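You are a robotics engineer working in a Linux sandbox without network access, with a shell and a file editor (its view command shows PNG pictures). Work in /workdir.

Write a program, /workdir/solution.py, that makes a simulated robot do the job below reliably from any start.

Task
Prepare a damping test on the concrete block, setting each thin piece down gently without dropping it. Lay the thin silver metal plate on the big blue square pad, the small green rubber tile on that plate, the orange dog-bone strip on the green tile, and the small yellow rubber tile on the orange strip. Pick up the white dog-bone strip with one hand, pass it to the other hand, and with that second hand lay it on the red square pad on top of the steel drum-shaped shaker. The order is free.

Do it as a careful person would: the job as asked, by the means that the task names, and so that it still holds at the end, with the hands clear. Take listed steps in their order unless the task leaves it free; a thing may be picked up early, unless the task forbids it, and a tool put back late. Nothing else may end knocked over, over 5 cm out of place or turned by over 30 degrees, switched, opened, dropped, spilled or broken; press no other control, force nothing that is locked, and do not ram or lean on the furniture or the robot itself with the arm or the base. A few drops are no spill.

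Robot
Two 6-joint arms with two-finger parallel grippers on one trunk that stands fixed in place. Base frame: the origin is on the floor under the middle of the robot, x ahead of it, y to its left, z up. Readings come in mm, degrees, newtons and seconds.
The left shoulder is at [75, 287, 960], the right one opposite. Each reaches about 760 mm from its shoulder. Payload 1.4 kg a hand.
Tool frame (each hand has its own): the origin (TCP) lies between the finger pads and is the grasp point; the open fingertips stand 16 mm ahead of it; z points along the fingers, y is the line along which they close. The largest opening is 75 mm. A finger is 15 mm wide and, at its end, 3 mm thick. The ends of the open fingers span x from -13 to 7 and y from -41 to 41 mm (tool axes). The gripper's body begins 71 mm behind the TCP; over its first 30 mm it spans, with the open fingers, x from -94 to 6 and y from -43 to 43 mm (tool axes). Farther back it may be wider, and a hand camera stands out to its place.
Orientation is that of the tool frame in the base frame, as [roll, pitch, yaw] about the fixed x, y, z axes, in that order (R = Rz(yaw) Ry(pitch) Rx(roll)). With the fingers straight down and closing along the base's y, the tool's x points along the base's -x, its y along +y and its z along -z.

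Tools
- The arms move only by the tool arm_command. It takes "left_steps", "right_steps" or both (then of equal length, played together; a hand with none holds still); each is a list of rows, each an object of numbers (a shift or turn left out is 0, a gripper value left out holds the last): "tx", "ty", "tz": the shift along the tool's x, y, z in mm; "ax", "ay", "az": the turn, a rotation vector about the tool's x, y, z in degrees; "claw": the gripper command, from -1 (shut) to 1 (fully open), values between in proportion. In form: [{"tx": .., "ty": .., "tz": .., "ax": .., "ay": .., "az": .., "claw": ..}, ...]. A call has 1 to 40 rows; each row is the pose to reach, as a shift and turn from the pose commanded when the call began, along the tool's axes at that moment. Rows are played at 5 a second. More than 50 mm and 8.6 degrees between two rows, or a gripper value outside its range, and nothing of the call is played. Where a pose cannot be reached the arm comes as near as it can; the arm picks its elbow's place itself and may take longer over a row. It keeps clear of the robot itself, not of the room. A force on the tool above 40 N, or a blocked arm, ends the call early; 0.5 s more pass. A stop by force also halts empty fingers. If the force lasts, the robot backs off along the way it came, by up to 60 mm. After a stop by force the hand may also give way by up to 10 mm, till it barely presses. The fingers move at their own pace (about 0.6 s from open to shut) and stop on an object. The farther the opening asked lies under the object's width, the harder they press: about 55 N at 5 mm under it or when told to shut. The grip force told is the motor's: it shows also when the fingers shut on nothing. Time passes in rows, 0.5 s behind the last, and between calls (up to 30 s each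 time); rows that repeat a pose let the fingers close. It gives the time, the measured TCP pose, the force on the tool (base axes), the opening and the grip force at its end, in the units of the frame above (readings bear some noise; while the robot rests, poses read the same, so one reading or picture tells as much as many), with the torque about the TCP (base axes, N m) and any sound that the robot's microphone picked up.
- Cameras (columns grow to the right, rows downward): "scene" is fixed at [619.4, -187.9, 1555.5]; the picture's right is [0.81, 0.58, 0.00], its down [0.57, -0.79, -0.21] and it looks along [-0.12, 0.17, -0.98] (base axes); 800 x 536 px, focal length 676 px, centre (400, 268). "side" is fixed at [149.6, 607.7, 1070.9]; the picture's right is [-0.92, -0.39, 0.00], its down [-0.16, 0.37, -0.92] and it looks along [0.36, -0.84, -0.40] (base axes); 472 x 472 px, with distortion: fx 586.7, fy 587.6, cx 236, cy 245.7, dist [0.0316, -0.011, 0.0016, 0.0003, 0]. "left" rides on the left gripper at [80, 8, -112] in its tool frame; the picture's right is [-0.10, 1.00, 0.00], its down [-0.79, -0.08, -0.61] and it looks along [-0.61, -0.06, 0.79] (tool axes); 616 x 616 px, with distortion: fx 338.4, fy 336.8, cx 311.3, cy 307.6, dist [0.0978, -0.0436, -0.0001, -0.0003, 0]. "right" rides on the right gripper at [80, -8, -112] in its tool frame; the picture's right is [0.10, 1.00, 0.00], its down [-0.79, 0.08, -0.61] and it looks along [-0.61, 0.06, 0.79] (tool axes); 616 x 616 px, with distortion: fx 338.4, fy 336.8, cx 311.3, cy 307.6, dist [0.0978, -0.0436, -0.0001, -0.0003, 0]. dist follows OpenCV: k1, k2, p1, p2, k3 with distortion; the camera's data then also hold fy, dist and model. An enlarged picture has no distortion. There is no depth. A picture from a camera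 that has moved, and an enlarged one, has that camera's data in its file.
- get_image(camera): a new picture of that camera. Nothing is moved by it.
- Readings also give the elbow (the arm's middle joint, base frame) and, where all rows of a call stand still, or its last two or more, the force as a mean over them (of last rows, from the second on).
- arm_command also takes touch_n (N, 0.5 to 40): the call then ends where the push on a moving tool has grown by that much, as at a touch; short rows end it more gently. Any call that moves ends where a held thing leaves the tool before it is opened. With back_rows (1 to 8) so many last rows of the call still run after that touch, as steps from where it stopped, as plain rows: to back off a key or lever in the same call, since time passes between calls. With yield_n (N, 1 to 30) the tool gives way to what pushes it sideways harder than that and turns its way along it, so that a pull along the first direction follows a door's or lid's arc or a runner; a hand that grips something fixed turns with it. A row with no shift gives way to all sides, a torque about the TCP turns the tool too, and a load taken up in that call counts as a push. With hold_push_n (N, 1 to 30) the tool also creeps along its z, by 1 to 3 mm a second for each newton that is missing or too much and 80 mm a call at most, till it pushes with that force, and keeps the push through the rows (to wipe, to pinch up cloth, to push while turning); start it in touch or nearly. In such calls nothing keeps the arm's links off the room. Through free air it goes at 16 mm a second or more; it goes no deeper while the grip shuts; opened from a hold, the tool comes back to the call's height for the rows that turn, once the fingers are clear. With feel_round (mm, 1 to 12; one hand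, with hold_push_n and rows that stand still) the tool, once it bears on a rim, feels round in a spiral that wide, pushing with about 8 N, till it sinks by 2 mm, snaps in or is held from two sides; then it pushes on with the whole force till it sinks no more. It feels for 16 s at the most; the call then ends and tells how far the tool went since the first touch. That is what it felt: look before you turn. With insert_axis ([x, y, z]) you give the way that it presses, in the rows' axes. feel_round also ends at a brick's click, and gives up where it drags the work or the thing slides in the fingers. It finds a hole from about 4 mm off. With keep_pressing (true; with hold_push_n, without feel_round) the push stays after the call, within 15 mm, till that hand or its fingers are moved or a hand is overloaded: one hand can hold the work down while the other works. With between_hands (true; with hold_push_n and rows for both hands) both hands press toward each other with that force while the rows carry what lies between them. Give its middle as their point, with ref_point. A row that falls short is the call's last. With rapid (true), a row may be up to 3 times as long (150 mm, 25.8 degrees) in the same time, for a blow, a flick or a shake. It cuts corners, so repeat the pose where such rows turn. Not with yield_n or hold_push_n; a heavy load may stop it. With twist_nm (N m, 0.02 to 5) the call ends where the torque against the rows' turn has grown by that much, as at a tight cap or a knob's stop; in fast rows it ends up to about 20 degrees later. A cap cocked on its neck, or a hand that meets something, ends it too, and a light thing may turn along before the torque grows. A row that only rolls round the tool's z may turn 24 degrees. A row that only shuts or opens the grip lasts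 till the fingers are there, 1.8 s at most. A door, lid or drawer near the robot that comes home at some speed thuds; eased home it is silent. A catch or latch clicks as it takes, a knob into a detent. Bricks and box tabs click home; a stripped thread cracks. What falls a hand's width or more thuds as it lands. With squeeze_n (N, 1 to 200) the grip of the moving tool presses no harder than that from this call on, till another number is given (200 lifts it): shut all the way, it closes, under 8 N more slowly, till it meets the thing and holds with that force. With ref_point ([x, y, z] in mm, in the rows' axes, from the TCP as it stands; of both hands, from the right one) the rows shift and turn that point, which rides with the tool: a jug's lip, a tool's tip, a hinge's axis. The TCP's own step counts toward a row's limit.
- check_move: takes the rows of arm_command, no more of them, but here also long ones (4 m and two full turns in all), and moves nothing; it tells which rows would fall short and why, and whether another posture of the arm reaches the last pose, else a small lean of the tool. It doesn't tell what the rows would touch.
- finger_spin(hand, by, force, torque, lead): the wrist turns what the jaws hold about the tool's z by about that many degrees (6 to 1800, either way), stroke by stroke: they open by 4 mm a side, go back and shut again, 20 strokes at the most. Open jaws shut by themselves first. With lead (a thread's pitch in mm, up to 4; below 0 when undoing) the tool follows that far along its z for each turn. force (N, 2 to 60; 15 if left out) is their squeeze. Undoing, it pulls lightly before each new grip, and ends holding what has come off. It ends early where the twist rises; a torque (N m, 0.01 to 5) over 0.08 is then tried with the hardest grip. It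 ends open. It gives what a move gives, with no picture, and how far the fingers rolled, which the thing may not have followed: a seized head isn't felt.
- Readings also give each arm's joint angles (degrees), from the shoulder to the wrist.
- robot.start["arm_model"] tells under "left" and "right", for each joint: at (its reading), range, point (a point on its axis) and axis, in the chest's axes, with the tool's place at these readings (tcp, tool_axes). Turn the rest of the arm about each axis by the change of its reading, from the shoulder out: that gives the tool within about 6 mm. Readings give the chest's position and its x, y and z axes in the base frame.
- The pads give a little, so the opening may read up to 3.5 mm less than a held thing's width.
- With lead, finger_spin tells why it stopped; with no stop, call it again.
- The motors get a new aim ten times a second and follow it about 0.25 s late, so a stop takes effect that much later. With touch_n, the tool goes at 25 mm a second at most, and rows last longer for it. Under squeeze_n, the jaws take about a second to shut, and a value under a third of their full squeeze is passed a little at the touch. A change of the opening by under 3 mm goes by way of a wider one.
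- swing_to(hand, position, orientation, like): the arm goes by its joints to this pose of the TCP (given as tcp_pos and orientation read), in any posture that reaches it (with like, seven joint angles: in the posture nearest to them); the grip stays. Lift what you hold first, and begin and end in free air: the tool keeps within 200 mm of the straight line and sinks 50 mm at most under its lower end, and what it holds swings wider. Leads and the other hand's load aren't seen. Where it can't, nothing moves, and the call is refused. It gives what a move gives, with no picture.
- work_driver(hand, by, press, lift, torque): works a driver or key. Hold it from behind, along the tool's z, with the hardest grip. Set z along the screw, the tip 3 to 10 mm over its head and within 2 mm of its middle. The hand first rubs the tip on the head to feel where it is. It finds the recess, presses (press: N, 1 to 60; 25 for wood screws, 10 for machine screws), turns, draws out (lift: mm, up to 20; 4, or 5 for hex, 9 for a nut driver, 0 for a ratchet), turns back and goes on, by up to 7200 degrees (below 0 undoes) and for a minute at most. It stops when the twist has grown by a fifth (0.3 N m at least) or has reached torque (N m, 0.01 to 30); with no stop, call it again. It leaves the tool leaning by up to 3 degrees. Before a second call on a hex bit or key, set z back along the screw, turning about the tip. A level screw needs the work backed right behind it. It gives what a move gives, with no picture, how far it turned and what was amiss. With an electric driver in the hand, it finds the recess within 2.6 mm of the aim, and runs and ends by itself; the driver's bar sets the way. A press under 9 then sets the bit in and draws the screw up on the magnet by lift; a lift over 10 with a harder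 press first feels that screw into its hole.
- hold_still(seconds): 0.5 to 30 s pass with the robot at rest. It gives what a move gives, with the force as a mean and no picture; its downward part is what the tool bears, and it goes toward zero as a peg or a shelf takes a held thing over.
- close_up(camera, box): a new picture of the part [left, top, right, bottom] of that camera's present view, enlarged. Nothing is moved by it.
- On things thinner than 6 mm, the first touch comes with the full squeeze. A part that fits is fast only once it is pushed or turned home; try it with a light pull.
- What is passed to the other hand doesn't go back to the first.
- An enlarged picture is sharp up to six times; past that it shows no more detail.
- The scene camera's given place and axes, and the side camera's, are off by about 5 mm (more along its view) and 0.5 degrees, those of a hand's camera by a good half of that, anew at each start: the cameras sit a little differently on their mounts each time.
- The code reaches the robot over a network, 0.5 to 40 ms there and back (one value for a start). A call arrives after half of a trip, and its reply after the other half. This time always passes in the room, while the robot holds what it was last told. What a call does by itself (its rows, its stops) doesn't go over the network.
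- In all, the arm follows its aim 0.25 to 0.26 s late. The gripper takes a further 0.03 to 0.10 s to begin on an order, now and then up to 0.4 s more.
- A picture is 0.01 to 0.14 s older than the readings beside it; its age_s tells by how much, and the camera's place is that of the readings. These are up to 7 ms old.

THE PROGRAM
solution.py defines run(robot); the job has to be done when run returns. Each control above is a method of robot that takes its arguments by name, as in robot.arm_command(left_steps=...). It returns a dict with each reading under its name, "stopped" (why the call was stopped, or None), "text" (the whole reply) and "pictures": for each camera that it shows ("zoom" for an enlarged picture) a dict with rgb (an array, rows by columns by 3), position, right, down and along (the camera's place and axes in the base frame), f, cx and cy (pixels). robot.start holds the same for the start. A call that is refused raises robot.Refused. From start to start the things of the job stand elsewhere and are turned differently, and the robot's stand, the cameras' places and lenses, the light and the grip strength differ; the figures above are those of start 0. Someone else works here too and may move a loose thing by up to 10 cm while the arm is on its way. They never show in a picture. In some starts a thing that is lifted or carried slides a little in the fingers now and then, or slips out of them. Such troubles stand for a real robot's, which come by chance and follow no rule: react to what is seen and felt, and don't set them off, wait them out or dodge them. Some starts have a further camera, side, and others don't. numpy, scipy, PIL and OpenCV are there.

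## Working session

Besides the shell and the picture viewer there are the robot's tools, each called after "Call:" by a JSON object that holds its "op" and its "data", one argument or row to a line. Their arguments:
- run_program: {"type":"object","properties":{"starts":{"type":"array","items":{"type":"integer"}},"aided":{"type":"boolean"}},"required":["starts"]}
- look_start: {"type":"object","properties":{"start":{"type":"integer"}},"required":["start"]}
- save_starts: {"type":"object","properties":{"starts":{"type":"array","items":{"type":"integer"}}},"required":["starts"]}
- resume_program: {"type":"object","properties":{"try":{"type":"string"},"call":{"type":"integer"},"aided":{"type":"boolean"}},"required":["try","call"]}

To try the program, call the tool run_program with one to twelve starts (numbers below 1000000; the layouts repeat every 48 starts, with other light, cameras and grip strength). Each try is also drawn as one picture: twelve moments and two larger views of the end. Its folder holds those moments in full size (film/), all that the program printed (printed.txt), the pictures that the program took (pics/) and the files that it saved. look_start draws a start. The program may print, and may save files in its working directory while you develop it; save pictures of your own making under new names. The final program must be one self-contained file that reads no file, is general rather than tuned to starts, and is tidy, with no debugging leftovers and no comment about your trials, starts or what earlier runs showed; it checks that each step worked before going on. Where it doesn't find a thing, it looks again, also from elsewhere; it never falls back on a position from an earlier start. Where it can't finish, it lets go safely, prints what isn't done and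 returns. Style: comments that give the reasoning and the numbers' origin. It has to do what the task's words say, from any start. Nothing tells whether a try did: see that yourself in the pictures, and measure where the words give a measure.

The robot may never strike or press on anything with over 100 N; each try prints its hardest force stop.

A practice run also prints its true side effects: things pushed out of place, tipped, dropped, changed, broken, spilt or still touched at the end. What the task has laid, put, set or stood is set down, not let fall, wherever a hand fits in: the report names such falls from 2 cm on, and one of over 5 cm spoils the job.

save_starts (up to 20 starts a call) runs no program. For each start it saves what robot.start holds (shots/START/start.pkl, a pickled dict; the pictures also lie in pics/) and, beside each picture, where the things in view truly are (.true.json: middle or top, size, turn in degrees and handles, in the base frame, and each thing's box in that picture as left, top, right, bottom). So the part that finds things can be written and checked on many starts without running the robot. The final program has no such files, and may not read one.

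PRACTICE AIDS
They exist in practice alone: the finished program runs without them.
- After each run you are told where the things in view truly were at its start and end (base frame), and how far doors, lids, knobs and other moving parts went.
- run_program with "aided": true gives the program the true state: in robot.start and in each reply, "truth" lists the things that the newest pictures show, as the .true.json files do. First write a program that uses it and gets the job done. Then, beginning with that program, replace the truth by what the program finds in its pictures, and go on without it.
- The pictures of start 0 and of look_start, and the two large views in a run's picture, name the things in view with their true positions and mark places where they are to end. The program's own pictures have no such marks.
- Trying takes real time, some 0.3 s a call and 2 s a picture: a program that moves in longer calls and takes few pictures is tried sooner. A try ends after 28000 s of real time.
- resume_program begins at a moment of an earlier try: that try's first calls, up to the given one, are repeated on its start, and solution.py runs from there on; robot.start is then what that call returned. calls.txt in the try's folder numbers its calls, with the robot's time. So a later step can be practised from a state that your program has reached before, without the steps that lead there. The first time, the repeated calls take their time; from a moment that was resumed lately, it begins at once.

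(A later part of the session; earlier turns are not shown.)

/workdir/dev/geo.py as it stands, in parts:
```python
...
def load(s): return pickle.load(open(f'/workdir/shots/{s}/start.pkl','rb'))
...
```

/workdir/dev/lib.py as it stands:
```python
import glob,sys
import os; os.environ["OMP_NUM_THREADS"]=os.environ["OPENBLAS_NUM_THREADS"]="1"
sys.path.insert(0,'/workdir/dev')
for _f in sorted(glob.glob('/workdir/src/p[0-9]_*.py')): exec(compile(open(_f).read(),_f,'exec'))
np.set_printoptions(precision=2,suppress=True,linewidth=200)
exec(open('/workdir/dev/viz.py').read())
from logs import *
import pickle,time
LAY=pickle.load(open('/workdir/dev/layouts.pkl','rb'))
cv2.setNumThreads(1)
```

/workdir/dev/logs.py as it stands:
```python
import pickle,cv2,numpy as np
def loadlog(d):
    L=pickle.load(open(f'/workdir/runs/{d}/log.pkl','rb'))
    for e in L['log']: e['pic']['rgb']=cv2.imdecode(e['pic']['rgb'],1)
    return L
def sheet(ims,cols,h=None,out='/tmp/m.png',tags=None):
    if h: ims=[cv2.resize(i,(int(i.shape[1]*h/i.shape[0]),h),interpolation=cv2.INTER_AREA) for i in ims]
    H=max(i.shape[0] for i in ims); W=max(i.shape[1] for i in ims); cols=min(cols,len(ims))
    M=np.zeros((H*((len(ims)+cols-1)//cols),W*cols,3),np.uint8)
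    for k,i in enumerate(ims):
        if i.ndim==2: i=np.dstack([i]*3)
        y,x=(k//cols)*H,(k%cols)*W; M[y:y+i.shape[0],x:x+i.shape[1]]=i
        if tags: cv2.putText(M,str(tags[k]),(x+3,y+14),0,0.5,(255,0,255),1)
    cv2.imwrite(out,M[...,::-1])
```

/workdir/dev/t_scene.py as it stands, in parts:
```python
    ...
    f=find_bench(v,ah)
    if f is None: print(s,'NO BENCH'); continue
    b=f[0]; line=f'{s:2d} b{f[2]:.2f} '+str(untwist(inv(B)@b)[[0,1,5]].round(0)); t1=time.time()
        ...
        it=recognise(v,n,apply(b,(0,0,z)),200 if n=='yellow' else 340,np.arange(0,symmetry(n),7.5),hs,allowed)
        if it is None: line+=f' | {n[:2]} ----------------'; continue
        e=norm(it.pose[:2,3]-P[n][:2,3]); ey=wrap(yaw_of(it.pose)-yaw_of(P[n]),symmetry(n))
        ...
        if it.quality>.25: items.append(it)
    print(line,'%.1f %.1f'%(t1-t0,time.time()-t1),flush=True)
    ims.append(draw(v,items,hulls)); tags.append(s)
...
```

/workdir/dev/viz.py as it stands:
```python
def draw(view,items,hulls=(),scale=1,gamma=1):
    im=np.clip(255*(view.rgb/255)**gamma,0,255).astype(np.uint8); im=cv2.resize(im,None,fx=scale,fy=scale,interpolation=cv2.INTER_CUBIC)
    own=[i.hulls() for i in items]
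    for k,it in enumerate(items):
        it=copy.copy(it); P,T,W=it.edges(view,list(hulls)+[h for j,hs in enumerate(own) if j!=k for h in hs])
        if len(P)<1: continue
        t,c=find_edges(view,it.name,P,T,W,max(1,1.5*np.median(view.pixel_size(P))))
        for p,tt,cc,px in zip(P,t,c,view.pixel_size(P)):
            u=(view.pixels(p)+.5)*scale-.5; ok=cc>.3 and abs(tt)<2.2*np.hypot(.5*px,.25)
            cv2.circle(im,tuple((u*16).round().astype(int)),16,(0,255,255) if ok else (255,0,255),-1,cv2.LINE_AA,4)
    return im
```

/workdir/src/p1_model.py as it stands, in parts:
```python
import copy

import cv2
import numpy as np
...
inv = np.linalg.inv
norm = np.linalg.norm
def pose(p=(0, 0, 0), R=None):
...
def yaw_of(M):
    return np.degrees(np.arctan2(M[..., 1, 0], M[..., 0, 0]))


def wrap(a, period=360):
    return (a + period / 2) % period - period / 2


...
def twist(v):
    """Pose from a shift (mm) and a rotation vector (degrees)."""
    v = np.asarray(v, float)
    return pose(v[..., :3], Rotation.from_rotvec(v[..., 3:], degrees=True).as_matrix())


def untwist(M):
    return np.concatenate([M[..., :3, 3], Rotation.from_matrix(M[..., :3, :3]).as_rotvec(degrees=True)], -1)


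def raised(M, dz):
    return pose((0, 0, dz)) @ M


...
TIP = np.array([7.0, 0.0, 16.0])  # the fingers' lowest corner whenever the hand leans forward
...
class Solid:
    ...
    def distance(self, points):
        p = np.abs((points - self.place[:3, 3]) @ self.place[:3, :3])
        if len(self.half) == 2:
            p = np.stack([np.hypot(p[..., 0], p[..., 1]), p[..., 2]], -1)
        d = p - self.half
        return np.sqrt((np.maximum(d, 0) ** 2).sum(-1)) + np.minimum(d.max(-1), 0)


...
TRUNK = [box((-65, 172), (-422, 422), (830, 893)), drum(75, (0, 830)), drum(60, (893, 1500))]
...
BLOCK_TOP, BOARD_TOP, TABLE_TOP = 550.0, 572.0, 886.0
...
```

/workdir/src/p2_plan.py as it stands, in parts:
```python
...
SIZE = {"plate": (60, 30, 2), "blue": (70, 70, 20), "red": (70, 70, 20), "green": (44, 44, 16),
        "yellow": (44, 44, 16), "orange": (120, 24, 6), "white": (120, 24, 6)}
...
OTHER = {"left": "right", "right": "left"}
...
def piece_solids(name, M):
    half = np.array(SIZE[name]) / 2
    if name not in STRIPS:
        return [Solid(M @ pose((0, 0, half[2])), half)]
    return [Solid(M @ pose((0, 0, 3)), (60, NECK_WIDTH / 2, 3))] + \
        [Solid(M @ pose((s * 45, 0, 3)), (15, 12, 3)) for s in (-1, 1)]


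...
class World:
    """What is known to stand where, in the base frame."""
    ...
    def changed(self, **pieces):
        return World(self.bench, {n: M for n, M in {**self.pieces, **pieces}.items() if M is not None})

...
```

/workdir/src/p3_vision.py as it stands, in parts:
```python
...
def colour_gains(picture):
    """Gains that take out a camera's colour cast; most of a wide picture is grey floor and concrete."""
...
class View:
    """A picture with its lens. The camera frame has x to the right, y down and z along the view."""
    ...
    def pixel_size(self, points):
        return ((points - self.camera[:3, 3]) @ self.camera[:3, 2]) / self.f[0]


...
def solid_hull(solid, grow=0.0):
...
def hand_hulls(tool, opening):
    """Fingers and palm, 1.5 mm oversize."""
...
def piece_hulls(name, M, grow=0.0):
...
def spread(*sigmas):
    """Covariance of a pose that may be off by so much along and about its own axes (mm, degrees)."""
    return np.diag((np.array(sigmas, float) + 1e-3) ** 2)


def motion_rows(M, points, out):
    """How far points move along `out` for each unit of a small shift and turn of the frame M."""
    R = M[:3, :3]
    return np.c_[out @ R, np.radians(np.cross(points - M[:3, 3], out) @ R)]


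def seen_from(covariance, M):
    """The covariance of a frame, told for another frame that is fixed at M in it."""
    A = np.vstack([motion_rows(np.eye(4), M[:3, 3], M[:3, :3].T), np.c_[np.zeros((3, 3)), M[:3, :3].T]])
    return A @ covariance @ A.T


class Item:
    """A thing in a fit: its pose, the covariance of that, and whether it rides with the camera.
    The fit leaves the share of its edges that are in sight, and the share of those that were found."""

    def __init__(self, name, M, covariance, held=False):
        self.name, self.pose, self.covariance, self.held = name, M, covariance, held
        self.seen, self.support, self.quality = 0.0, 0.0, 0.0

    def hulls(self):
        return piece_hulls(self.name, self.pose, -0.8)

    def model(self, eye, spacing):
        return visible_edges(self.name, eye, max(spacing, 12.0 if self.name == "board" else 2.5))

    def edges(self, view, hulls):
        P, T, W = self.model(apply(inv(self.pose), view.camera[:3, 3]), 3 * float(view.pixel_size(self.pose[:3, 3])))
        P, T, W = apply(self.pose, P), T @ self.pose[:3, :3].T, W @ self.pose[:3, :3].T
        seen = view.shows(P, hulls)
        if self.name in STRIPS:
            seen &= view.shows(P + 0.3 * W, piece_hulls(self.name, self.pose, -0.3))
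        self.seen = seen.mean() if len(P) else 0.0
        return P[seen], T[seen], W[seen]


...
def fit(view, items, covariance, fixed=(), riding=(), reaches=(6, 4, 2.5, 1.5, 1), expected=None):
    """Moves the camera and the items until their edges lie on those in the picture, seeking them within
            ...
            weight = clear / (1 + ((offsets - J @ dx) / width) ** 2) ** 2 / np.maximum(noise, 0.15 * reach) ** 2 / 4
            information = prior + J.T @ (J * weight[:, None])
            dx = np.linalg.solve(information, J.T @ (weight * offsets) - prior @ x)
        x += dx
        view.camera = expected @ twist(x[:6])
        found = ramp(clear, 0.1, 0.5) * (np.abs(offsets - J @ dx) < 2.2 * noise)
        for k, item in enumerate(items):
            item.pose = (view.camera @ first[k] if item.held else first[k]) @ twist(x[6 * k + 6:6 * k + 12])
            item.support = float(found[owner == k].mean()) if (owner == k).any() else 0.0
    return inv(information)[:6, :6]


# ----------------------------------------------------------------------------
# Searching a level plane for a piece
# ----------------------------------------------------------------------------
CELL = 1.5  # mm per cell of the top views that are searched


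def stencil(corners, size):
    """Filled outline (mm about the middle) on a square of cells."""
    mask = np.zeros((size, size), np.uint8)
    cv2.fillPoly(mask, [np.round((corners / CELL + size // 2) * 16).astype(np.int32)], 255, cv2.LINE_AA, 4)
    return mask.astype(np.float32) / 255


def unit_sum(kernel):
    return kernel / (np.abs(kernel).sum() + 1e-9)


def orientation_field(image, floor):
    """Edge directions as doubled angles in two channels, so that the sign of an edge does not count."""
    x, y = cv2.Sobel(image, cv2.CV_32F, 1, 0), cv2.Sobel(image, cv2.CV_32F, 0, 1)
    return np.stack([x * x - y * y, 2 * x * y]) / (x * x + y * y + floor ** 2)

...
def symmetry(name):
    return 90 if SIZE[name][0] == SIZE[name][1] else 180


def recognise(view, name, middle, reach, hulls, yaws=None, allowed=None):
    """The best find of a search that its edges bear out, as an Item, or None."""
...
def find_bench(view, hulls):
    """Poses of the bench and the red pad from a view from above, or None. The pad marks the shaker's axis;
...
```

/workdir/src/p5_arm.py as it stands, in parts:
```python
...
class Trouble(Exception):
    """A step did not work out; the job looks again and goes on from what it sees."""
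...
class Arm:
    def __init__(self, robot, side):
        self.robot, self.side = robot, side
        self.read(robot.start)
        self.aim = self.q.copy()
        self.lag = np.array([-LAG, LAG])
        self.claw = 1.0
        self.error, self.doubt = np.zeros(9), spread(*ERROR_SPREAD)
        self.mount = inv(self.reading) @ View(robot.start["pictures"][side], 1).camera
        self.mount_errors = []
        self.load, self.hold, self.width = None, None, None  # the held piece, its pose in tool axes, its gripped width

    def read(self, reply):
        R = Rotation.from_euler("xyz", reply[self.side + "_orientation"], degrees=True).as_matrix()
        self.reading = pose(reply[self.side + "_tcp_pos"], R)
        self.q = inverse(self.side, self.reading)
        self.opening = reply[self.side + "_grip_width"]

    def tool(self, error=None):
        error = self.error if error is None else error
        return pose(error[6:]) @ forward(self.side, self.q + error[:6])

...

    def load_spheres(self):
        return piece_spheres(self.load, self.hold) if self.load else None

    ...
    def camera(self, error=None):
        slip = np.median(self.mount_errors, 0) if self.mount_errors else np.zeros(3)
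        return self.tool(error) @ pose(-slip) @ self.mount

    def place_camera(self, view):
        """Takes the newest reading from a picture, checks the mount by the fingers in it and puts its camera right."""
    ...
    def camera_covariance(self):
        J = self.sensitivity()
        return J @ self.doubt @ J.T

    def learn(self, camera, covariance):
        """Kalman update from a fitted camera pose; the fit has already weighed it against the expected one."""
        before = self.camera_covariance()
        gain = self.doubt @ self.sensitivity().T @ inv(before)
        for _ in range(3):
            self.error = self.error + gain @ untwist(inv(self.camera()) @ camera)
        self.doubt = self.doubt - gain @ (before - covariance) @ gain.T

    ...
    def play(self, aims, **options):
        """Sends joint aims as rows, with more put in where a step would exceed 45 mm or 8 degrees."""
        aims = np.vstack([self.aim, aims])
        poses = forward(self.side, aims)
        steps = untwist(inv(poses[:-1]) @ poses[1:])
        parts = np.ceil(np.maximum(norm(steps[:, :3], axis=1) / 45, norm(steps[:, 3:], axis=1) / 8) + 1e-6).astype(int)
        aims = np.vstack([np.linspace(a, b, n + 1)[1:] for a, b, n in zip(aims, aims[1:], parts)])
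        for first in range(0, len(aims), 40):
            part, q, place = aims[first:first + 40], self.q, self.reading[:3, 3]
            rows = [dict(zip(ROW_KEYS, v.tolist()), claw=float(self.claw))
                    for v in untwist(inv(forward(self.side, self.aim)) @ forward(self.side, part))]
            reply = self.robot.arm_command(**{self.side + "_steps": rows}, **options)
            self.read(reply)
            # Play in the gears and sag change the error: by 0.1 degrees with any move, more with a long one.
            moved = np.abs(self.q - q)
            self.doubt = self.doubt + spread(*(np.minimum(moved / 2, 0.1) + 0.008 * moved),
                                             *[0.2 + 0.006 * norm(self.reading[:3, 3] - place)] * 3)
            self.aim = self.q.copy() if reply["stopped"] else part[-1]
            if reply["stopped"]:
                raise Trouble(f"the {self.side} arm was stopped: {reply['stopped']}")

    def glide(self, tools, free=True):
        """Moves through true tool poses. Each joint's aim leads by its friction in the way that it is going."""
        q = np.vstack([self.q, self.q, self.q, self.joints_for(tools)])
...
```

View /workdir/start0/pics/000_scene.png

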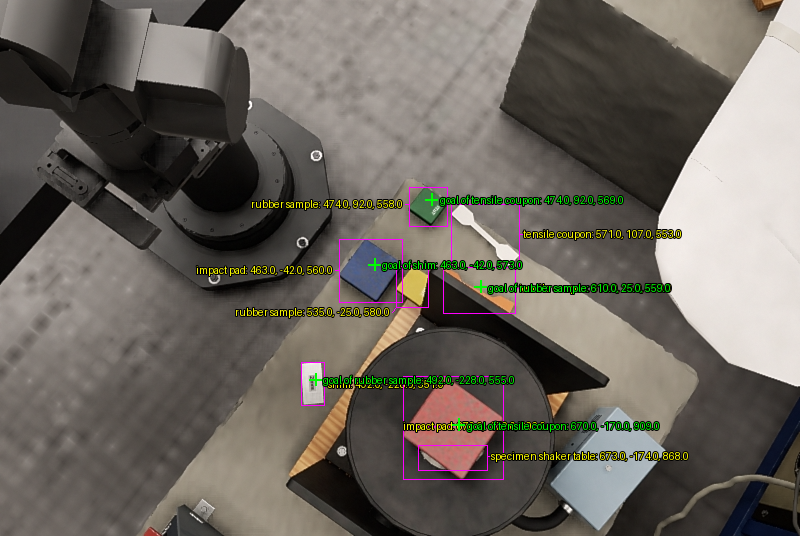

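View /workdir/runs/007_start0/film.png

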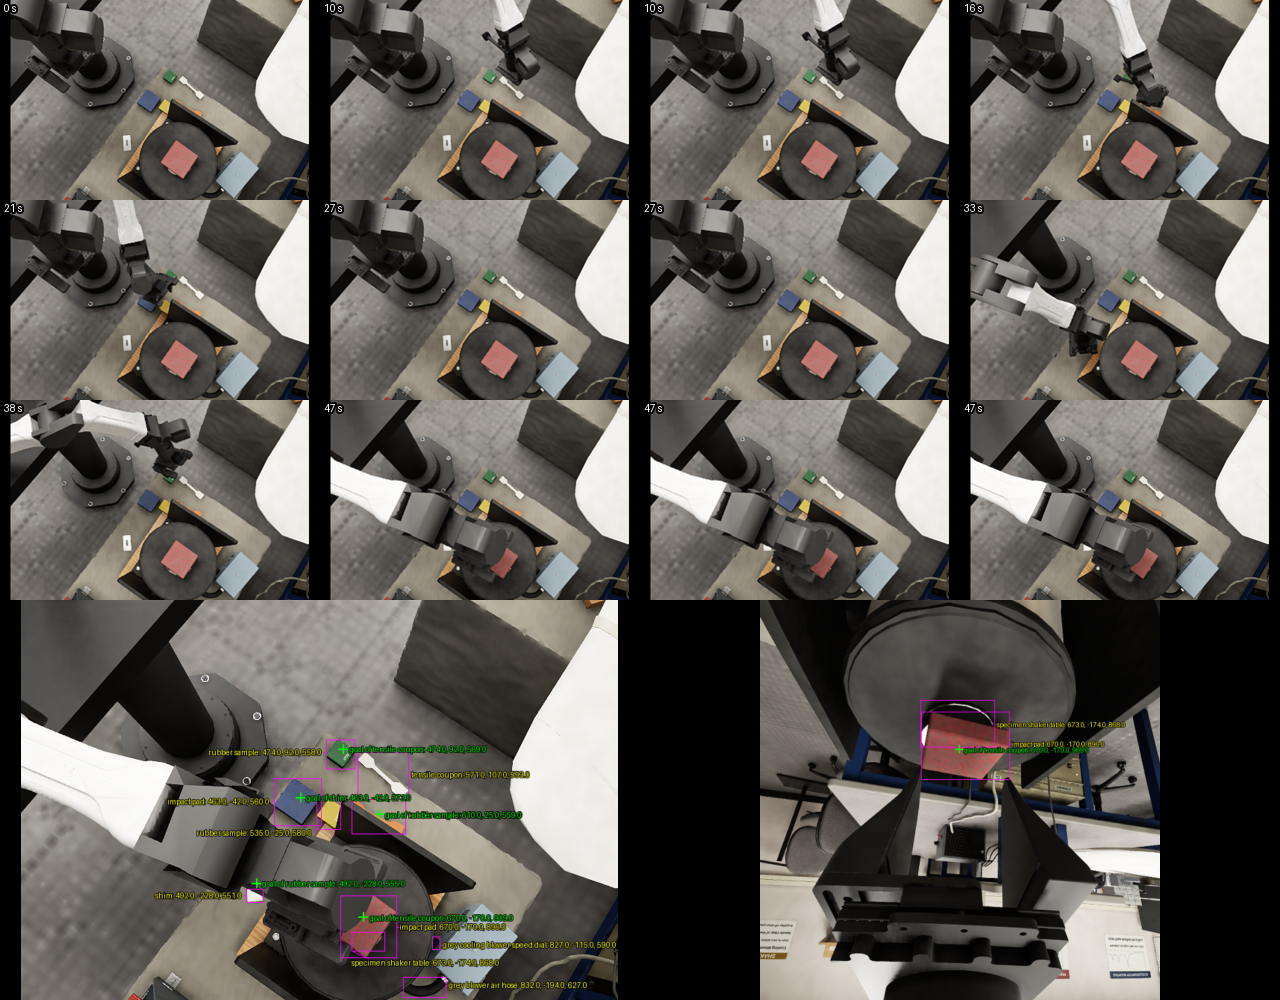

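```bash
cd /workdir && cat > /tmp/v.py <<'E'
import sys; sys.path.insert(0,'/workdir/dev')
from logs import *
L=loadlog('007_start0')
es=[e for e in L['log'] if not e['zoom']]
sheet([e['pic']['rgb'] for e in es][:12],4,400,tags=[e['tag'] for e in es])
E
python3 /tmp/v.py
```

```text
(no output)
```

View /tmp/m.png

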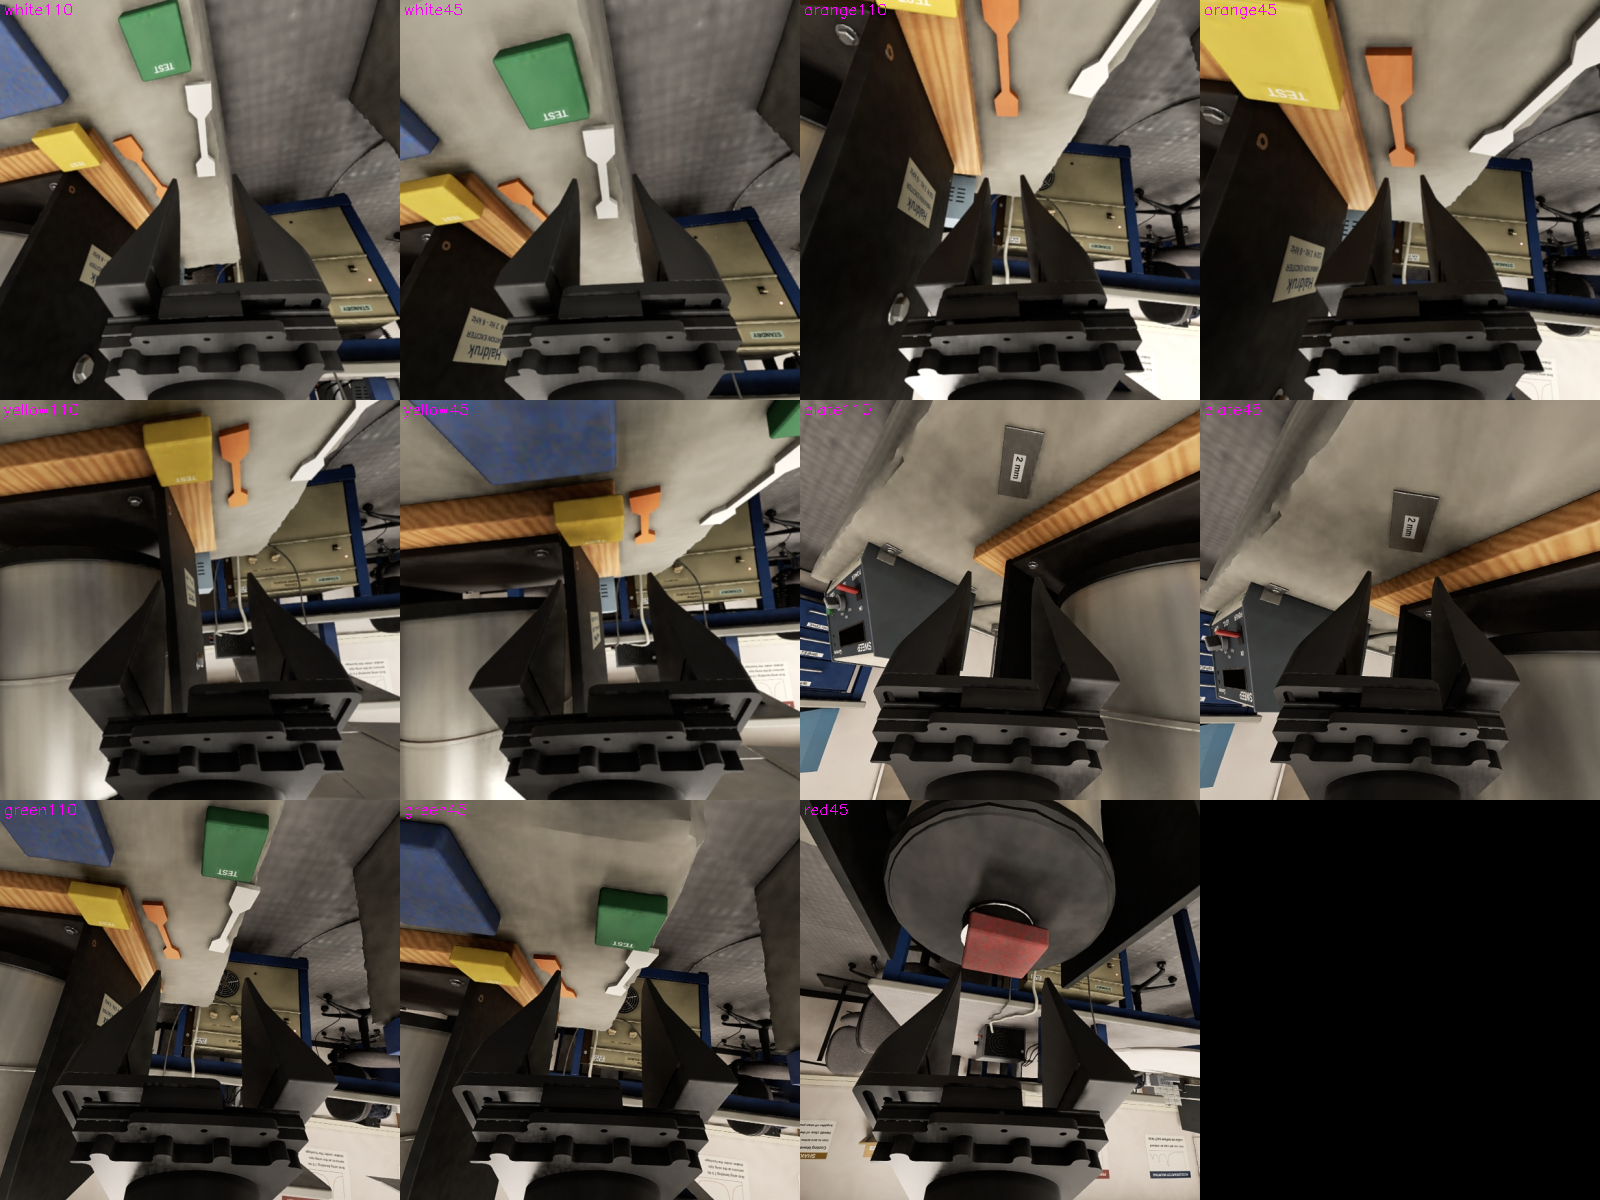

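```bash
cd /workdir && cat dev/feas3.py; cat dev/tr.py; python3 - <<'E'
import sys; sys.path.insert(0,'/workdir/dev')
from lib import *
for k,(B,P) in enumerate(LAY):
    print(k,'bench',B[:2,3].round(0),'%.0f'%yaw_of(B),' '.join(f"{n[:2]}({(inv(B)@M)[0,3]:.0f},{(inv(B)@M)[1,3]:.0f},{yaw_of(inv(B)@M):.0f})" for n,M in P.items() if n!='red'))
E
```

```text
from lib import *
import pickle,time,sys
LAY=pickle.load(open('layouts.pkl','rb'))
def ds(p): return 'NONE'+' '*26 if not p else f'{p[0]:4.1f} {p[1][0]} t{p[2].tilt:3.0f} a{p[2].along:3.0f} l{p[2].lean:3.0f} k{p[2].skew:3.0f} w{p[2].width:2.0f}'
for s in (range(48) if len(sys.argv)<2 else map(int,sys.argv[1:])):
    t0=time.time(); w=World(*LAY[s]); p=plan_white(w); line=f'{s:2d} W '+ds(p)
    if p:
        h=plan_handover(w,p[1],p[2].hold(),p[2].width,second_grasps(w,OTHER[p[1]])); line+=f' @{h[1][:3,3].astype(int)} y{yaw_of(h[1]):4.0f} t{h[2].tilt:2.0f} a{h[2].along}'
    w=w.changed(white=None); t1=time.time()
    for n in('plate','green','orange','yellow'):
        p=plan_move(w,n); line+=' | '+ds(p)
        M=ranked_lays(w,n,p[1],p[2].hold(),p[2].width,w.top(GOAL[n]))[0][1] if p else w.top(GOAL[n])
        w=w.changed(**{n:M})
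    print(line,'%.0f %.0f'%(t1-t0,time.time()-t1),flush=True)
import sys; sys.path.insert(0,'/workdir/src')
from p1_model import *
import geo
def named(things,B):
    """truth -> name: pose of bottom centre"""
    o={}; strips=[]
    for t in things:
        if 'size' not in t: continue
        M=flat(t['centre'][0],t['centre'][1],t['centre'][2]-t['size'][2]/2,t['yaw'])
        if t['name']=='shim': o['plate']=M
        elif t['name']=='impact pad': o['red' if t['centre'][2]>800 else 'blue']=M
        elif t['name']=='rubber sample': o['yellow' if t['centre'][2]>575 else 'green']=M
        elif t['name']=='tensile coupon': strips.append(M)
    return o,strips
def layout(s):
    B=geo.Wof(s)@flat(3,-4,0,1.9); o,st=named(geo.truth(s),B)
    c=geo.truecam(s,'scene')[0]; sc=[]
    for M in st:
        uv=c.proj(apply(M,[[x,0,6] for x in(-50,-45,45,50)])).round().astype(int); px=c.rgb[uv[:,1].clip(0,535),uv[:,0].clip(0,799)].astype(float); sc.append(px[:,2].max())
    o['white'],o['orange']=st if sc[0]>sc[1] else st[::-1]
    return B,o
if __name__=='__main__':
    import pickle; pickle.dump([layout(s) for s in range(48)],open('layouts.pkl','wb'))
0 bench [ 673. -174.] 2 pl(-183,-48,-51) bl(-206,139,-91) gr(-190,272,-93) ye(-133,153,-92) wh(-93,284,-10) or(-56,201,6)
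1 bench [623. -74.] 2 pl(-185,-31,171) bl(-213,47,-11) gr(-227,190,-147) ye(-133,153,-92) wh(-64,271,-2) or(3,221,173)
2 bench [670.  -1.] 47 pl(-193,-46,25) bl(-208,146,-92) gr(-198,229,-64) ye(-133,153,-92) wh(76,241,163) or(-91,233,176)
3 bench [ 623. -174.] 2 pl(-183,-12,-120) bl(-214,125,177) gr(-182,209,140) ye(-133,153,-92) wh(-11,278,170) or(-66,211,-2)
4 bench [670.  -1.] 47 pl(-240,-71,-116) bl(-208,146,-92) gr(-214,276,-82) ye(-133,153,-92) wh(15,245,-92) or(-81,201,8)
5 bench [ 623. -124.] 2 pl(-228,26,86) bl(-219,159,100) gr(-223,266,161) ye(-133,153,-92) wh(-73,270,-6) or(-43,202,-179)
6 bench [ 623. -124.] 2 pl(-169,-55,-179) bl(-218,106,-128) gr(-198,230,80) ye(-133,153,-92) wh(-7,266,162) or(-66,211,-2)
7 bench [ 623. -174.] 2 pl(-223,-33,-83) bl(-208,146,-92) gr(-210,224,-37) ye(-133,153,-92) wh(-125,239,92) or(-36,204,-6)
8 bench [670.  -1.] 47 pl(-222,14,-137) bl(-220,108,15) gr(-167,229,104) ye(-133,153,-92) wh(-45,245,-1) or(-15,190,-177)
9 bench [ 623. -124.] 2 pl(-226,-16,-155) bl(-181,66,-84) gr(-187,264,-160) ye(-133,153,-92) wh(-64,271,-2) or(-67,226,7)
10 bench [564. 388.] 47 pl(-200,-67,-136) bl(-184,15,-23) gr(-184,244,94) ye(-133,153,-92) wh(60,245,-65) or(-56,230,-134)
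11 bench [ 623. -174.] 2 pl(-170,-82,48) bl(-220,65,19) gr(-199,205,-114) ye(-133,153,-92) wh(-2,255,179) or(-90,215,-177)
12 bench [673. -74.] 2 pl(-207,-98,-142) bl(-227,6,84) gr(-212,188,116) ye(-133,153,-92) wh(13,259,-9) or(-93,212,-6)
13 bench [740.  -1.] 47 pl(-174,64,102) bl(-223,142,96) gr(-216,239,-61) ye(-133,153,-92) wh(11,282,5) or(33,202,-17)
14 bench [670.  -1.] 47 pl(-224,6,-171) bl(-208,146,-92) gr(-165,265,99) ye(-133,153,-92) wh(-15,257,-177) or(-66,212,-2)
15 bench [670.  -1.] 47 pl(-173,7,-83) bl(-216,114,-95) gr(-119,200,83) ye(-133,153,-92) wh(-160,273,16) or(53,210,-5)
16 bench [ 623. -124.] 2 pl(-238,-77,-92) bl(-217,73,-19) gr(-200,243,118) ye(-133,153,-92) wh(-96,285,3) or(-80,211,-165)
17 bench [670.  -1.] 47 pl(-170,5,36) bl(-207,131,-87) gr(-220,233,-126) ye(-133,153,-92) wh(-97,229,46) or(74,224,-18)
18 bench [ 573. -124.] 2 pl(-177,30,18) bl(-208,146,-92) gr(-204,238,159) ye(-133,153,-92) wh(-47,277,-178) or(-23,202,163)
19 bench [ 623. -124.] 2 pl(-229,-55,-88) bl(-209,43,-88) gr(-225,258,83) ye(-133,153,-92) wh(-64,271,-2) or(-91,213,-169)
20 bench [670.  -1.] 47 pl(-165,59,96) bl(-218,173,-175) gr(-188,260,82) ye(-133,153,-92) wh(9,278,5) or(11,222,-9)
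21 bench [ 623. -174.] 2 pl(-187,-15,-172) bl(-217,51,-104) gr(-181,222,4) ye(-133,153,-92) wh(-64,271,-2) or(-48,209,16)
22 bench [ 573. -174.] 2 pl(-196,57,-101) bl(-208,146,-92) gr(-209,245,138) ye(-133,153,-92) wh(-0,271,-14) or(-109,240,97)
23 bench [ 673. -124.] 2 pl(-195,1,-28) bl(-216,128,172) gr(-214,228,150) ye(-133,153,-92) wh(-64,271,-2) or(-56,226,4)
24 bench [ 623. -174.] 2 pl(-178,-8,70) bl(-221,144,75) gr(-168,239,19) ye(-133,153,-92) wh(-54,270,13) or(-19,199,3)
25 bench [ 573. -124.] 2 pl(-214,-79,141) bl(-207,205,-171) gr(-213,286,4) ye(-133,153,-92) wh(27,262,178) or(-48,204,170)
26 bench [670.  -1.] 47 pl(-225,-72,5) bl(-201,69,31) gr(-199,225,101) ye(-133,153,-92) wh(20,253,-4) or(-66,212,-2)
27 bench [ 623. -124.] 2 pl(-153,-80,-86) bl(-220,116,97) gr(-206,216,-106) ye(-133,153,-92) wh(-17,268,-11) or(-75,207,172)
28 bench [ 623. -174.] 2 pl(-183,-64,53) bl(-221,51,-106) gr(-189,240,27) ye(-133,153,-92) wh(12,282,178) or(-8,205,172)
29 bench [ 623. -124.] 2 pl(-204,31,119) bl(-208,146,-92) gr(-219,284,159) ye(-133,153,-92) wh(-85,269,-164) or(-60,204,-177)
30 bench [573. -74.] 2 pl(-213,21,155) bl(-218,133,-131) gr(-217,270,-162) ye(-133,153,-92) wh(-86,275,155) or(-66,211,-2)
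31 bench [740.  -1.] 47 pl(-219,3,-58) bl(-208,146,-92) gr(-197,216,-4) ye(-133,153,-92) wh(-78,241,-81) or(69,217,-165)
32 bench [ 623. -124.] 2 pl(-212,-16,-42) bl(-218,102,154) gr(-220,285,167) ye(-133,153,-92) wh(-96,259,-3) or(-62,200,7)
33 bench [ 623. -124.] 2 pl(-172,-73,-164) bl(-191,51,156) gr(-197,148,88) ye(-133,153,-92) wh(41,267,170) or(-101,248,-97)
34 bench [ 623. -124.] 2 pl(-233,-22,-143) bl(-224,131,-93) gr(-172,265,-156) ye(-133,153,-92) wh(-64,271,-2) or(29,248,-90)
35 bench [ 623. -124.] 2 pl(-200,-44,85) bl(-219,116,-108) gr(-164,258,95) ye(-133,153,-92) wh(46,267,4) or(-66,211,-2)
36 bench [ 623. -124.] 2 pl(-234,-40,-3) bl(-194,37,-4) gr(-177,276,-99) ye(-133,153,-92) wh(-18,273,-171) or(-101,201,20)
37 bench [670.  -1.] 47 pl(-221,-98,-31) bl(-213,167,-99) gr(-217,267,29) ye(-133,153,-92) wh(-95,284,172) or(42,224,-145)
38 bench [ 423. -528.] -43 pl(-226,8,-123) bl(-208,146,-92) gr(-224,285,95) ye(-133,153,-92) wh(-121,284,-5) or(-35,222,-4)
39 bench [670.  -1.] 47 pl(-229,-9,-76) bl(-219,124,-25) gr(-175,219,74) ye(-133,153,-92) wh(27,273,-162) or(38,207,-172)
40 bench [670.  -1.] 47 pl(-208,-17,-148) bl(-208,146,-92) gr(-168,279,-36) ye(-133,153,-92) wh(-27,273,-2) or(36,209,14)
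41 bench [ 623. -174.] 2 pl(-211,-36,-90) bl(-208,146,-92) gr(-186,284,1) ye(-133,153,-92) wh(-64,271,-2) or(-20,199,176)
42 bench [670.  -1.] 47 pl(-194,55,-113) bl(-215,162,-14) gr(-177,274,-119) ye(-133,153,-92) wh(35,281,-180) or(-36,229,179)
43 bench [ 623. -124.] 2 pl(-197,56,-40) bl(-208,146,-92) gr(-192,225,-91) ye(-133,153,-92) wh(-92,205,-163) or(57,218,4)
44 bench [670.  -1.] 47 pl(-171,-39,-68) bl(-217,138,-164) gr(-191,225,45) ye(-133,153,-92) wh(-60,230,169) or(49,240,-70)
45 bench [670.  -1.] 47 pl(-173,35,-144) bl(-214,165,5) gr(-206,280,130) ye(-133,153,-92) wh(-64,271,-2) or(12,204,12)
46 bench [740.  -1.] 47 pl(-211,-107,75) bl(-134,240,93) gr(-222,219,-66) ye(-133,153,-92) wh(-24,256,109) or(48,244,-81)
47 bench [573. -74.] 2 pl(-169,-61,178) bl(-216,149,-111) gr(-196,284,-167) ye(-133,153,-92) wh(-40,285,174) or(-80,203,172)
```

```bash
cd /workdir && python3 - <<'E'
import re
p='src/p3_vision.py'; s=open(p).read()
s=s.replace('''    The fit leaves the share of its edges that are in sight, and the share of those that were found."""''','''    The fit leaves the share of its edges that are in sight, the share of those that were found, and
    the covariance that remains as seen from the camera."""''')
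s=s.replace('''            item.support = float(found[owner == k].mean()) if (owner == k).any() else 0.0
    return inv(information)[:6, :6]
''','''            item.support = float(found[owner == k].mean()) if (owner == k).any() else 0.0
    for k, item in enumerate(items):
        item.covariance = inv(information[6 * k + 6:6 * k + 12, 6 * k + 6:6 * k + 12])
    return inv(information)[:6, :6]


def align(view, covariance, known, found):
    """Moves the camera so that the points found (by name) come to lie before the known ones. Returns the
    names that agree within about 3 mm; it is cheaper to leave out one that is over 3.5 sigma off."""
    names, eye, rows, offsets = list(found), view.camera[:3, 3], [], []
    for name in names:
        across = np.linalg.svd((found[name] - eye)[None])[2][1:]
        rows.append(-motion_rows(view.camera, known[name], across))
        offsets.append(across @ (found[name] - known[name]))
    best = 12 * len(names), np.zeros(6), []
    for count in range(1, len(names) + 1):
        for some in itertools.combinations(range(len(names)), count):
            J, r = np.vstack([rows[i] for i in some]), np.concatenate([offsets[i] for i in some])
            weighed = np.linalg.solve(J @ covariance @ J.T + 3 ** 2 * np.eye(len(r)), r)
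            cost = r @ weighed + 12 * (len(names) - count)
            if cost < best[0]:
                best = cost, covariance @ J.T @ weighed, [names[i] for i in some]
    view.camera = view.camera @ twist(best[1])
    return best[2]
''')
open(p,'w').write(s)
p='src/p1_model.py'; s=open(p).read()
s=s.replace('import copy\n','import copy\nimport itertools\n')
open(p,'w').write(s)
p='src/p5_arm.py'; s=open(p).read()
s=s.replace('''        self.load, self.hold, self.width = None, None, None  # the held piece, its pose in tool axes, its gripped width
''','''        self.load, self.hold, self.width = None, None, None  # the held piece, its pose in tool axes, its gripped width
        self.hold_doubt = None
''')
s=s.replace('''            self.aim = self.q.copy() if reply["stopped"] else part[-1]
            if reply["stopped"]:
''','''            self.aim = self.q.copy() if reply["stopped"] else part[-1]
            if self.load and not self.holds(self.width):
                lost, self.load = self.load, None
                raise Trouble(f"the {lost} piece slipped out of the {self.side} hand")
            if reply["stopped"]:
''')
s=s.replace('''    def load_spheres(self):
''','''    def holds(self, width):
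        """The pads give by up to 3.5 mm."""
        return width - 4.5 < self.opening < width + 2.5

    def load_spheres(self):
''')
open(p,'w').write(s)
E
cat > src/p6_watch.py <<'E'


# ----------------------------------------------------------------------------
# Keeping track of the pieces
# ----------------------------------------------------------------------------
PIECES = ("red", "blue", "green", "yellow", "orange", "white", "plate")  # the easiest to find come first
FIXED_CAMERA = spread(8, 8, 8, 0.7, 0.7, 0.7)  # told as 5 mm and 0.5 degrees


def lying(sigma):
    """Covariance of a piece that lies flat at a known height."""
    return spread(sigma, sigma, 0, 0, 0, sigma)


def play_in_fingers(hold, amount):
    """Covariance of a held piece. It can slide along the fingers' faces and swing between them."""
    return seen_from(spread(*amount * np.array([3, 0.4, 3, 1.2, 5, 1.2])), inv(pose(TIP)) @ hold)


class Watch:
    """The pieces' places, kept up from pictures. Every picture also measures the arm that took it."""

    def __init__(self, robot, arms):
        self.robot, self.arms = robot, arms
        self.gains = {camera: colour_gains(picture) for camera, picture in robot.start["pictures"].items()}
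        self.world = None
        self.doubt = {}      # covariance of each piece's pose
        self.last_seen = {}  # where a piece was when it went missing
        self.confirmed = set()  # the pieces that the newest picture showed

    def put(self, name, M, doubt):
        self.world, self.doubt[name] = self.world.changed(**{name: M}), doubt

    def forget(self, name, near=None):
        if near is not None or name in self.world.pieces:
            self.last_seen[name] = self.world.pieces[name][:3, 3] if near is None else near
        self.world = self.world.changed(**{name: None})

    def missing(self):
        return [n for n in PIECES if n not in self.world.pieces and all(arm.load != n for arm in self.arms.values())]

    def covered(self, name):
        """Whether another piece lies on this one."""
        top = self.world.top(name)[:3, 3]
        return any(abs(M[2, 3] - top[2]) < 1 and norm(M[:2, 3] - top[:2]) < 25 for M in self.world.pieces.values())

    def picture(self, camera):
        return View(self.robot.get_image(camera=camera)["pictures"][camera], self.gains[camera])

    def screens(self, name, hulls):
        """What to leave out of a search: other pieces, and the board where its wood could pass for the piece."""
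        hulls = hulls + [h for n, M in self.world.pieces.items() if n != name for h in piece_hulls(n, M, 0.5)]
        return hulls + [solid_hull(self.world.board, 2)] * (name == "orange")

    def find(self, view, name, hulls):
        """Searches for a piece on the block, the board and the other pieces."""
        world = self.world.changed(**{name: None})
        middle, reach = self.last_seen.get(name), 150
        if middle is None:
            middle, reach = world.bench[:3, 3], 340
        grounds = [world.block, world.board] + [piece_solids(n, M)[0] for n, M in world.pieces.items() if n not in ("white", "yellow")]
        finds = []
        for ground in grounds:
            z = ground.place[2, 3] + ground.half[2]
            centre, span = (middle, reach) if ground is world.block else (ground.place[:3, 3], min(norm(ground.half[:2]), 180))
            if norm(centre[:2] - middle[:2]) > reach + span or name not in self.last_seen and ground not in grounds[:2]:
                continue

            def allowed(points):
                """The middle must be borne up, and nothing else may stand where the piece would be."""
                free = np.min([s.distance(points + (0, 0, 1)) + 99 * (s.place[2, 3] + s.half[2] < z + 1) for s in grounds + world.rig], 0)
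                return (ground.distance(points) < 12) & (free > min(SIZE[name][1] / 2 - 12, 10))

            masks = self.screens(name, hulls) + [solid_hull(world.board, 2)] * (ground is world.block)
            finds.append(recognise(view, name, (*centre[:2], z), span, masks, allowed=allowed))
        return max(filter(None, finds), key=lambda item: item.quality, default=None)

    def sight(self, view, name, hulls):
        """The share of a piece's edges that a picture should show, near enough to tell."""
        item = Item(name, self.world.pieces[name], None)
        item.edges(view, self.screens(name, hulls))
        return item.seen * (view.pixel_size(item.pose[:3, 3]) < 2.6)

    def seek(self, view, covariance, hulls, riding, loads):
        """Puts the camera roughly right by the pieces that lie where they did, and searches for the others."""
        def hiding():
            return hulls + [h @ inv(view.camera) for h in riding + loads]

        due = [n for n in self.world.pieces if self.sight(view, n, hiding()) > 0.35]
        found = {}
        for name in due:
            M = self.world.pieces[name]
            item = recognise(view, name, M[:3, 3], 30 + norm(M[:3, 3] - view.camera[:3, 3]) / 12,
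                             self.screens(name, hiding()) if self.covered(name) else hiding() + [solid_hull(self.world.board, 2)] * (name == "orange"),
                             yaw_of(M) + np.arange(-12, 13, 6))
            if item:
                found[name] = item.pose[:3, 3]
        settled = align(view, covariance, {n: self.world.pieces[n][:3, 3] for n in found}, found)
        for name in PIECES:
            if name in self.missing() or name in due and name not in settled and not self.covered(name):
                if name in self.world.pieces:
                    self.last_seen[name] = self.world.pieces[name][:3, 3]
                item = self.find(view, name, hiding())
                if item:
                    self.put(name, item.pose, lying(6))
        for name in self.world.pieces:
            self.doubt[name] = self.doubt[name] + lying(2)

    def update(self, view, covariance, arm=None, seeking=False):
        """Fits everything known to a picture, taken by an arm's camera or a fixed one."""
        expected = view.camera
        hulls = [solid_hull(s, 1) for s in self.world.rig + TRUNK]
        hulls += [h for other in self.arms.values() if other is not arm for h in other.hulls()]
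        riding = hand_hulls(inv(expected) @ arm.tool(), arm.opening) if arm else []
        in_hand = inv(expected) @ arm.tool() @ arm.hold if arm and arm.load else None
        if seeking:
            self.seek(view, covariance, hulls, riding, [] if in_hand is None else piece_hulls(arm.load, in_hand, 3))
        items = [Item(n, M, self.doubt[n] + lying(0.3)) for n, M in self.world.pieces.items()]
        items.append(Item("board", raised(self.world.bench, BLOCK_TOP), spread(1.5, 1.5, 0, 0, 0, 0.4)))
        if in_hand is not None:
            arm.hold_doubt = arm.hold_doubt + play_in_fingers(arm.hold, 1 if seeking else 0.3)
            items.append(Item(arm.load, view.camera @ in_hand, arm.hold_doubt, held=True))
        covariance = fit(view, items, covariance, hulls, riding, (9, 7, 5, 3.5, 2.5, 1.5, 1)[0 if seeking else 2:], expected)
        self.confirmed = {item.name for item in items if item.seen > 0.15 and item.support > 0.5}
        if arm and self.confirmed - {arm.load}:
            arm.learn(view.camera, covariance)
        for item in items:
            if item.name not in self.confirmed:
                if seeking and item.name in self.world.pieces and not self.covered(item.name) and item.support < 0.25 \
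                        and item.seen > 0.6 and view.pixel_size(item.pose[:3, 3]) < 1.2:
                    self.forget(item.name)
            elif item.held:
                arm.hold, arm.hold_doubt = inv(arm.tool()) @ arm.camera() @ inv(view.camera) @ item.pose, item.covariance
            elif item.name == "board":
                self.world = World(raised(item.pose, -BLOCK_TOP), self.world.pieces)
            else:
                self.put(item.name, item.pose, item.covariance)
        return items

    def look(self, arm, seeking=False, view=None):
        view = view or self.picture(arm.side)
        arm.place_camera(view)
        self.update(view, arm.camera_covariance(), arm, seeking)
        return view

    def survey(self, view):
        """Finds the rig in a picture from above, and the pieces round it."""
        found = find_bench(view, [h for arm in self.arms.values() for h in arm.hulls()])
        if found:
            self.world = World(found[0], {})
            self.put("red", found[1], lying(3))
            self.update(view, spread(1, 1, 3, 0.3, 0.3, 0.1), seeking=True)
        return bool(found)

    def centre(self):
        """What both arms are off by alike is the fixed camera's error: the world is moved by it."""
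        shift = np.r_[np.mean([arm.error[6:8] for arm in self.arms.values()], 0), 0]
        self.world = World(pose(-shift) @ self.world.bench, {n: pose(-shift) @ M for n, M in self.world.pieces.items()})
        for arm in self.arms.values():
            arm.error[6:] -= shift
E
cat > dev/t_watch.py <<'E'
from lib import *
import geo
ims=[];tags=[]
for s in map(int,sys.argv[1:]):
    st=geo.load(s); B,P=LAY[s%48]; t0=time.time()
    class R: start=st
    arms={k:Arm(R,k) for k in OTHER}; w=Watch(R,arms)
    upd=w.update
    def u(view,*a,**k):
        it=upd(view,*a,**k); ims.append(draw(view,it)); tags.append(s); return it
    w.update=u
    def rep():
        d=np.median([w.world.pieces[n][:2,3]-P[n][:2,3] for n in w.world.pieces],0)
        o=f'd{d.round(0)} b{(untwist(inv(B)@pose((*-d,0))@w.world.bench)[[0,1,5]]).round(0)}'
        for n in PIECES:
            if n not in w.world.pieces: o+=f' {n[:2]} --- '; continue
            M=w.world.pieces[n]; e=norm(M[:3,3]-P[n][:3,3]-(*d,0)); ey=wrap(yaw_of(M)-yaw_of(P[n]),symmetry(n))
            o+=f' {n[:2]}{e:4.1f}{"!" if e>8 or abs(ey)>6 else " "}'
        return o
    if not w.survey(View(st['pictures']['scene'],w.gains['scene'])): print(s,'NO BENCH'); continue
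    line=f'{s:2d} '+rep(); t1=time.time()
    for k,a in arms.items():
        w.look(a,True,View(st['pictures'][k],w.gains[k])); line+=f' |{k[0]} '+''.join(sorted(n[0] for n in w.confirmed))
    w.centre()
    print(line,'\n   ',rep(),' '.join(str(a.error.round(1)) for a in arms.values()),'%.1f %.1f'%(t1-t0,time.time()-t1),flush=True)
sheet(ims[:12],3,400,tags=tags)
E
cd dev && python3 t_watch.py 0 1 2 5
```

```text
Traceback (most recent call last):
  File "/workdir/dev/t_watch.py", line 20, in <module>
    if not w.survey(View(st['pictures']['scene'],w.gains['scene'])): print(s,'NO BENCH'); continue
           ~~~~~~~~^^^^^^^^^^^^^^^^^^^^^^^^^^^^^^^^^^^^^^^^^^^^^^^^
  File "/workdir/src/p6_watch.py", line 152, in survey
    self.update(view, spread(1, 1, 3, 0.3, 0.3, 0.1), seeking=True)
    ~~~~~~~~~~~^^^^^^^^^^^^^^^^^^^^^^^^^^^^^^^^^^^^^^^^^^^^^^^^^^^^
  File "/workdir/dev/t_watch.py", line 10, in u
    it=upd(view,*a,**k); ims.append(draw(view,it)); tags.append(s); return it
  File "/workdir/src/p6_watch.py", line 117, in update
    self.seek(view, covariance, hulls, riding, [] if in_hand is None else piece_hulls(arm.load, in_hand, 3))
    ~~~~~~~~~^^^^^^^^^^^^^^^^^^^^^^^^^^^^^^^^^^^^^^^^^^^^^^^^^^^^^^^^^^^^^^^^^^^^^^^^^^^^^^^^^^^^^^^^^^^^^^^
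  File "/workdir/src/p6_watch.py", line 103, in seek
    item = self.find(view, name, hiding())
  File "/workdir/src/p6_watch.py", line 75, in find
    finds.append(recognise(view, name, (*centre[:2], z), span, masks, allowed=allowed))
                 ~~~~~~~~~^^^^^^^^^^^^^^^^^^^^^^^^^^^^^^^^^^^^^^^^^^^^^^^^^^^^^^^^^^^^
  File "/workdir/src/p3_vision.py", line 434, in recognise
    for score, M in search(view, name, np.asarray(middle, float), reach, yaws, hulls, allowed):
                    ~~~~~~^^^^^^^^^^^^^^^^^^^^^^^^^^^^^^^^^^^^^^^^^^^^^^^^^^^^^^^^^^^^^^^^^^^^
  File "/workdir/src/p3_vision.py", line 415, in search
    best[best > 0.2] *= allowed(grid[best > 0.2] - (0, 0, height))
                        ~~~~~~~^^^^^^^^^^^^^^^^^^^^^^^^^^^^^^^^^^^
  File "/workdir/src/p6_watch.py", line 71, in allowed
    free = np.min([s.distance(points + (0, 0, 1)) + 99 * (s.place[2, 3] + s.half[2] < z + 1) for s in grounds + world.rig], 0)
                                                                          ~~~~~~^^^
IndexError: index 2 is out of bounds for axis 0 with size 2
```

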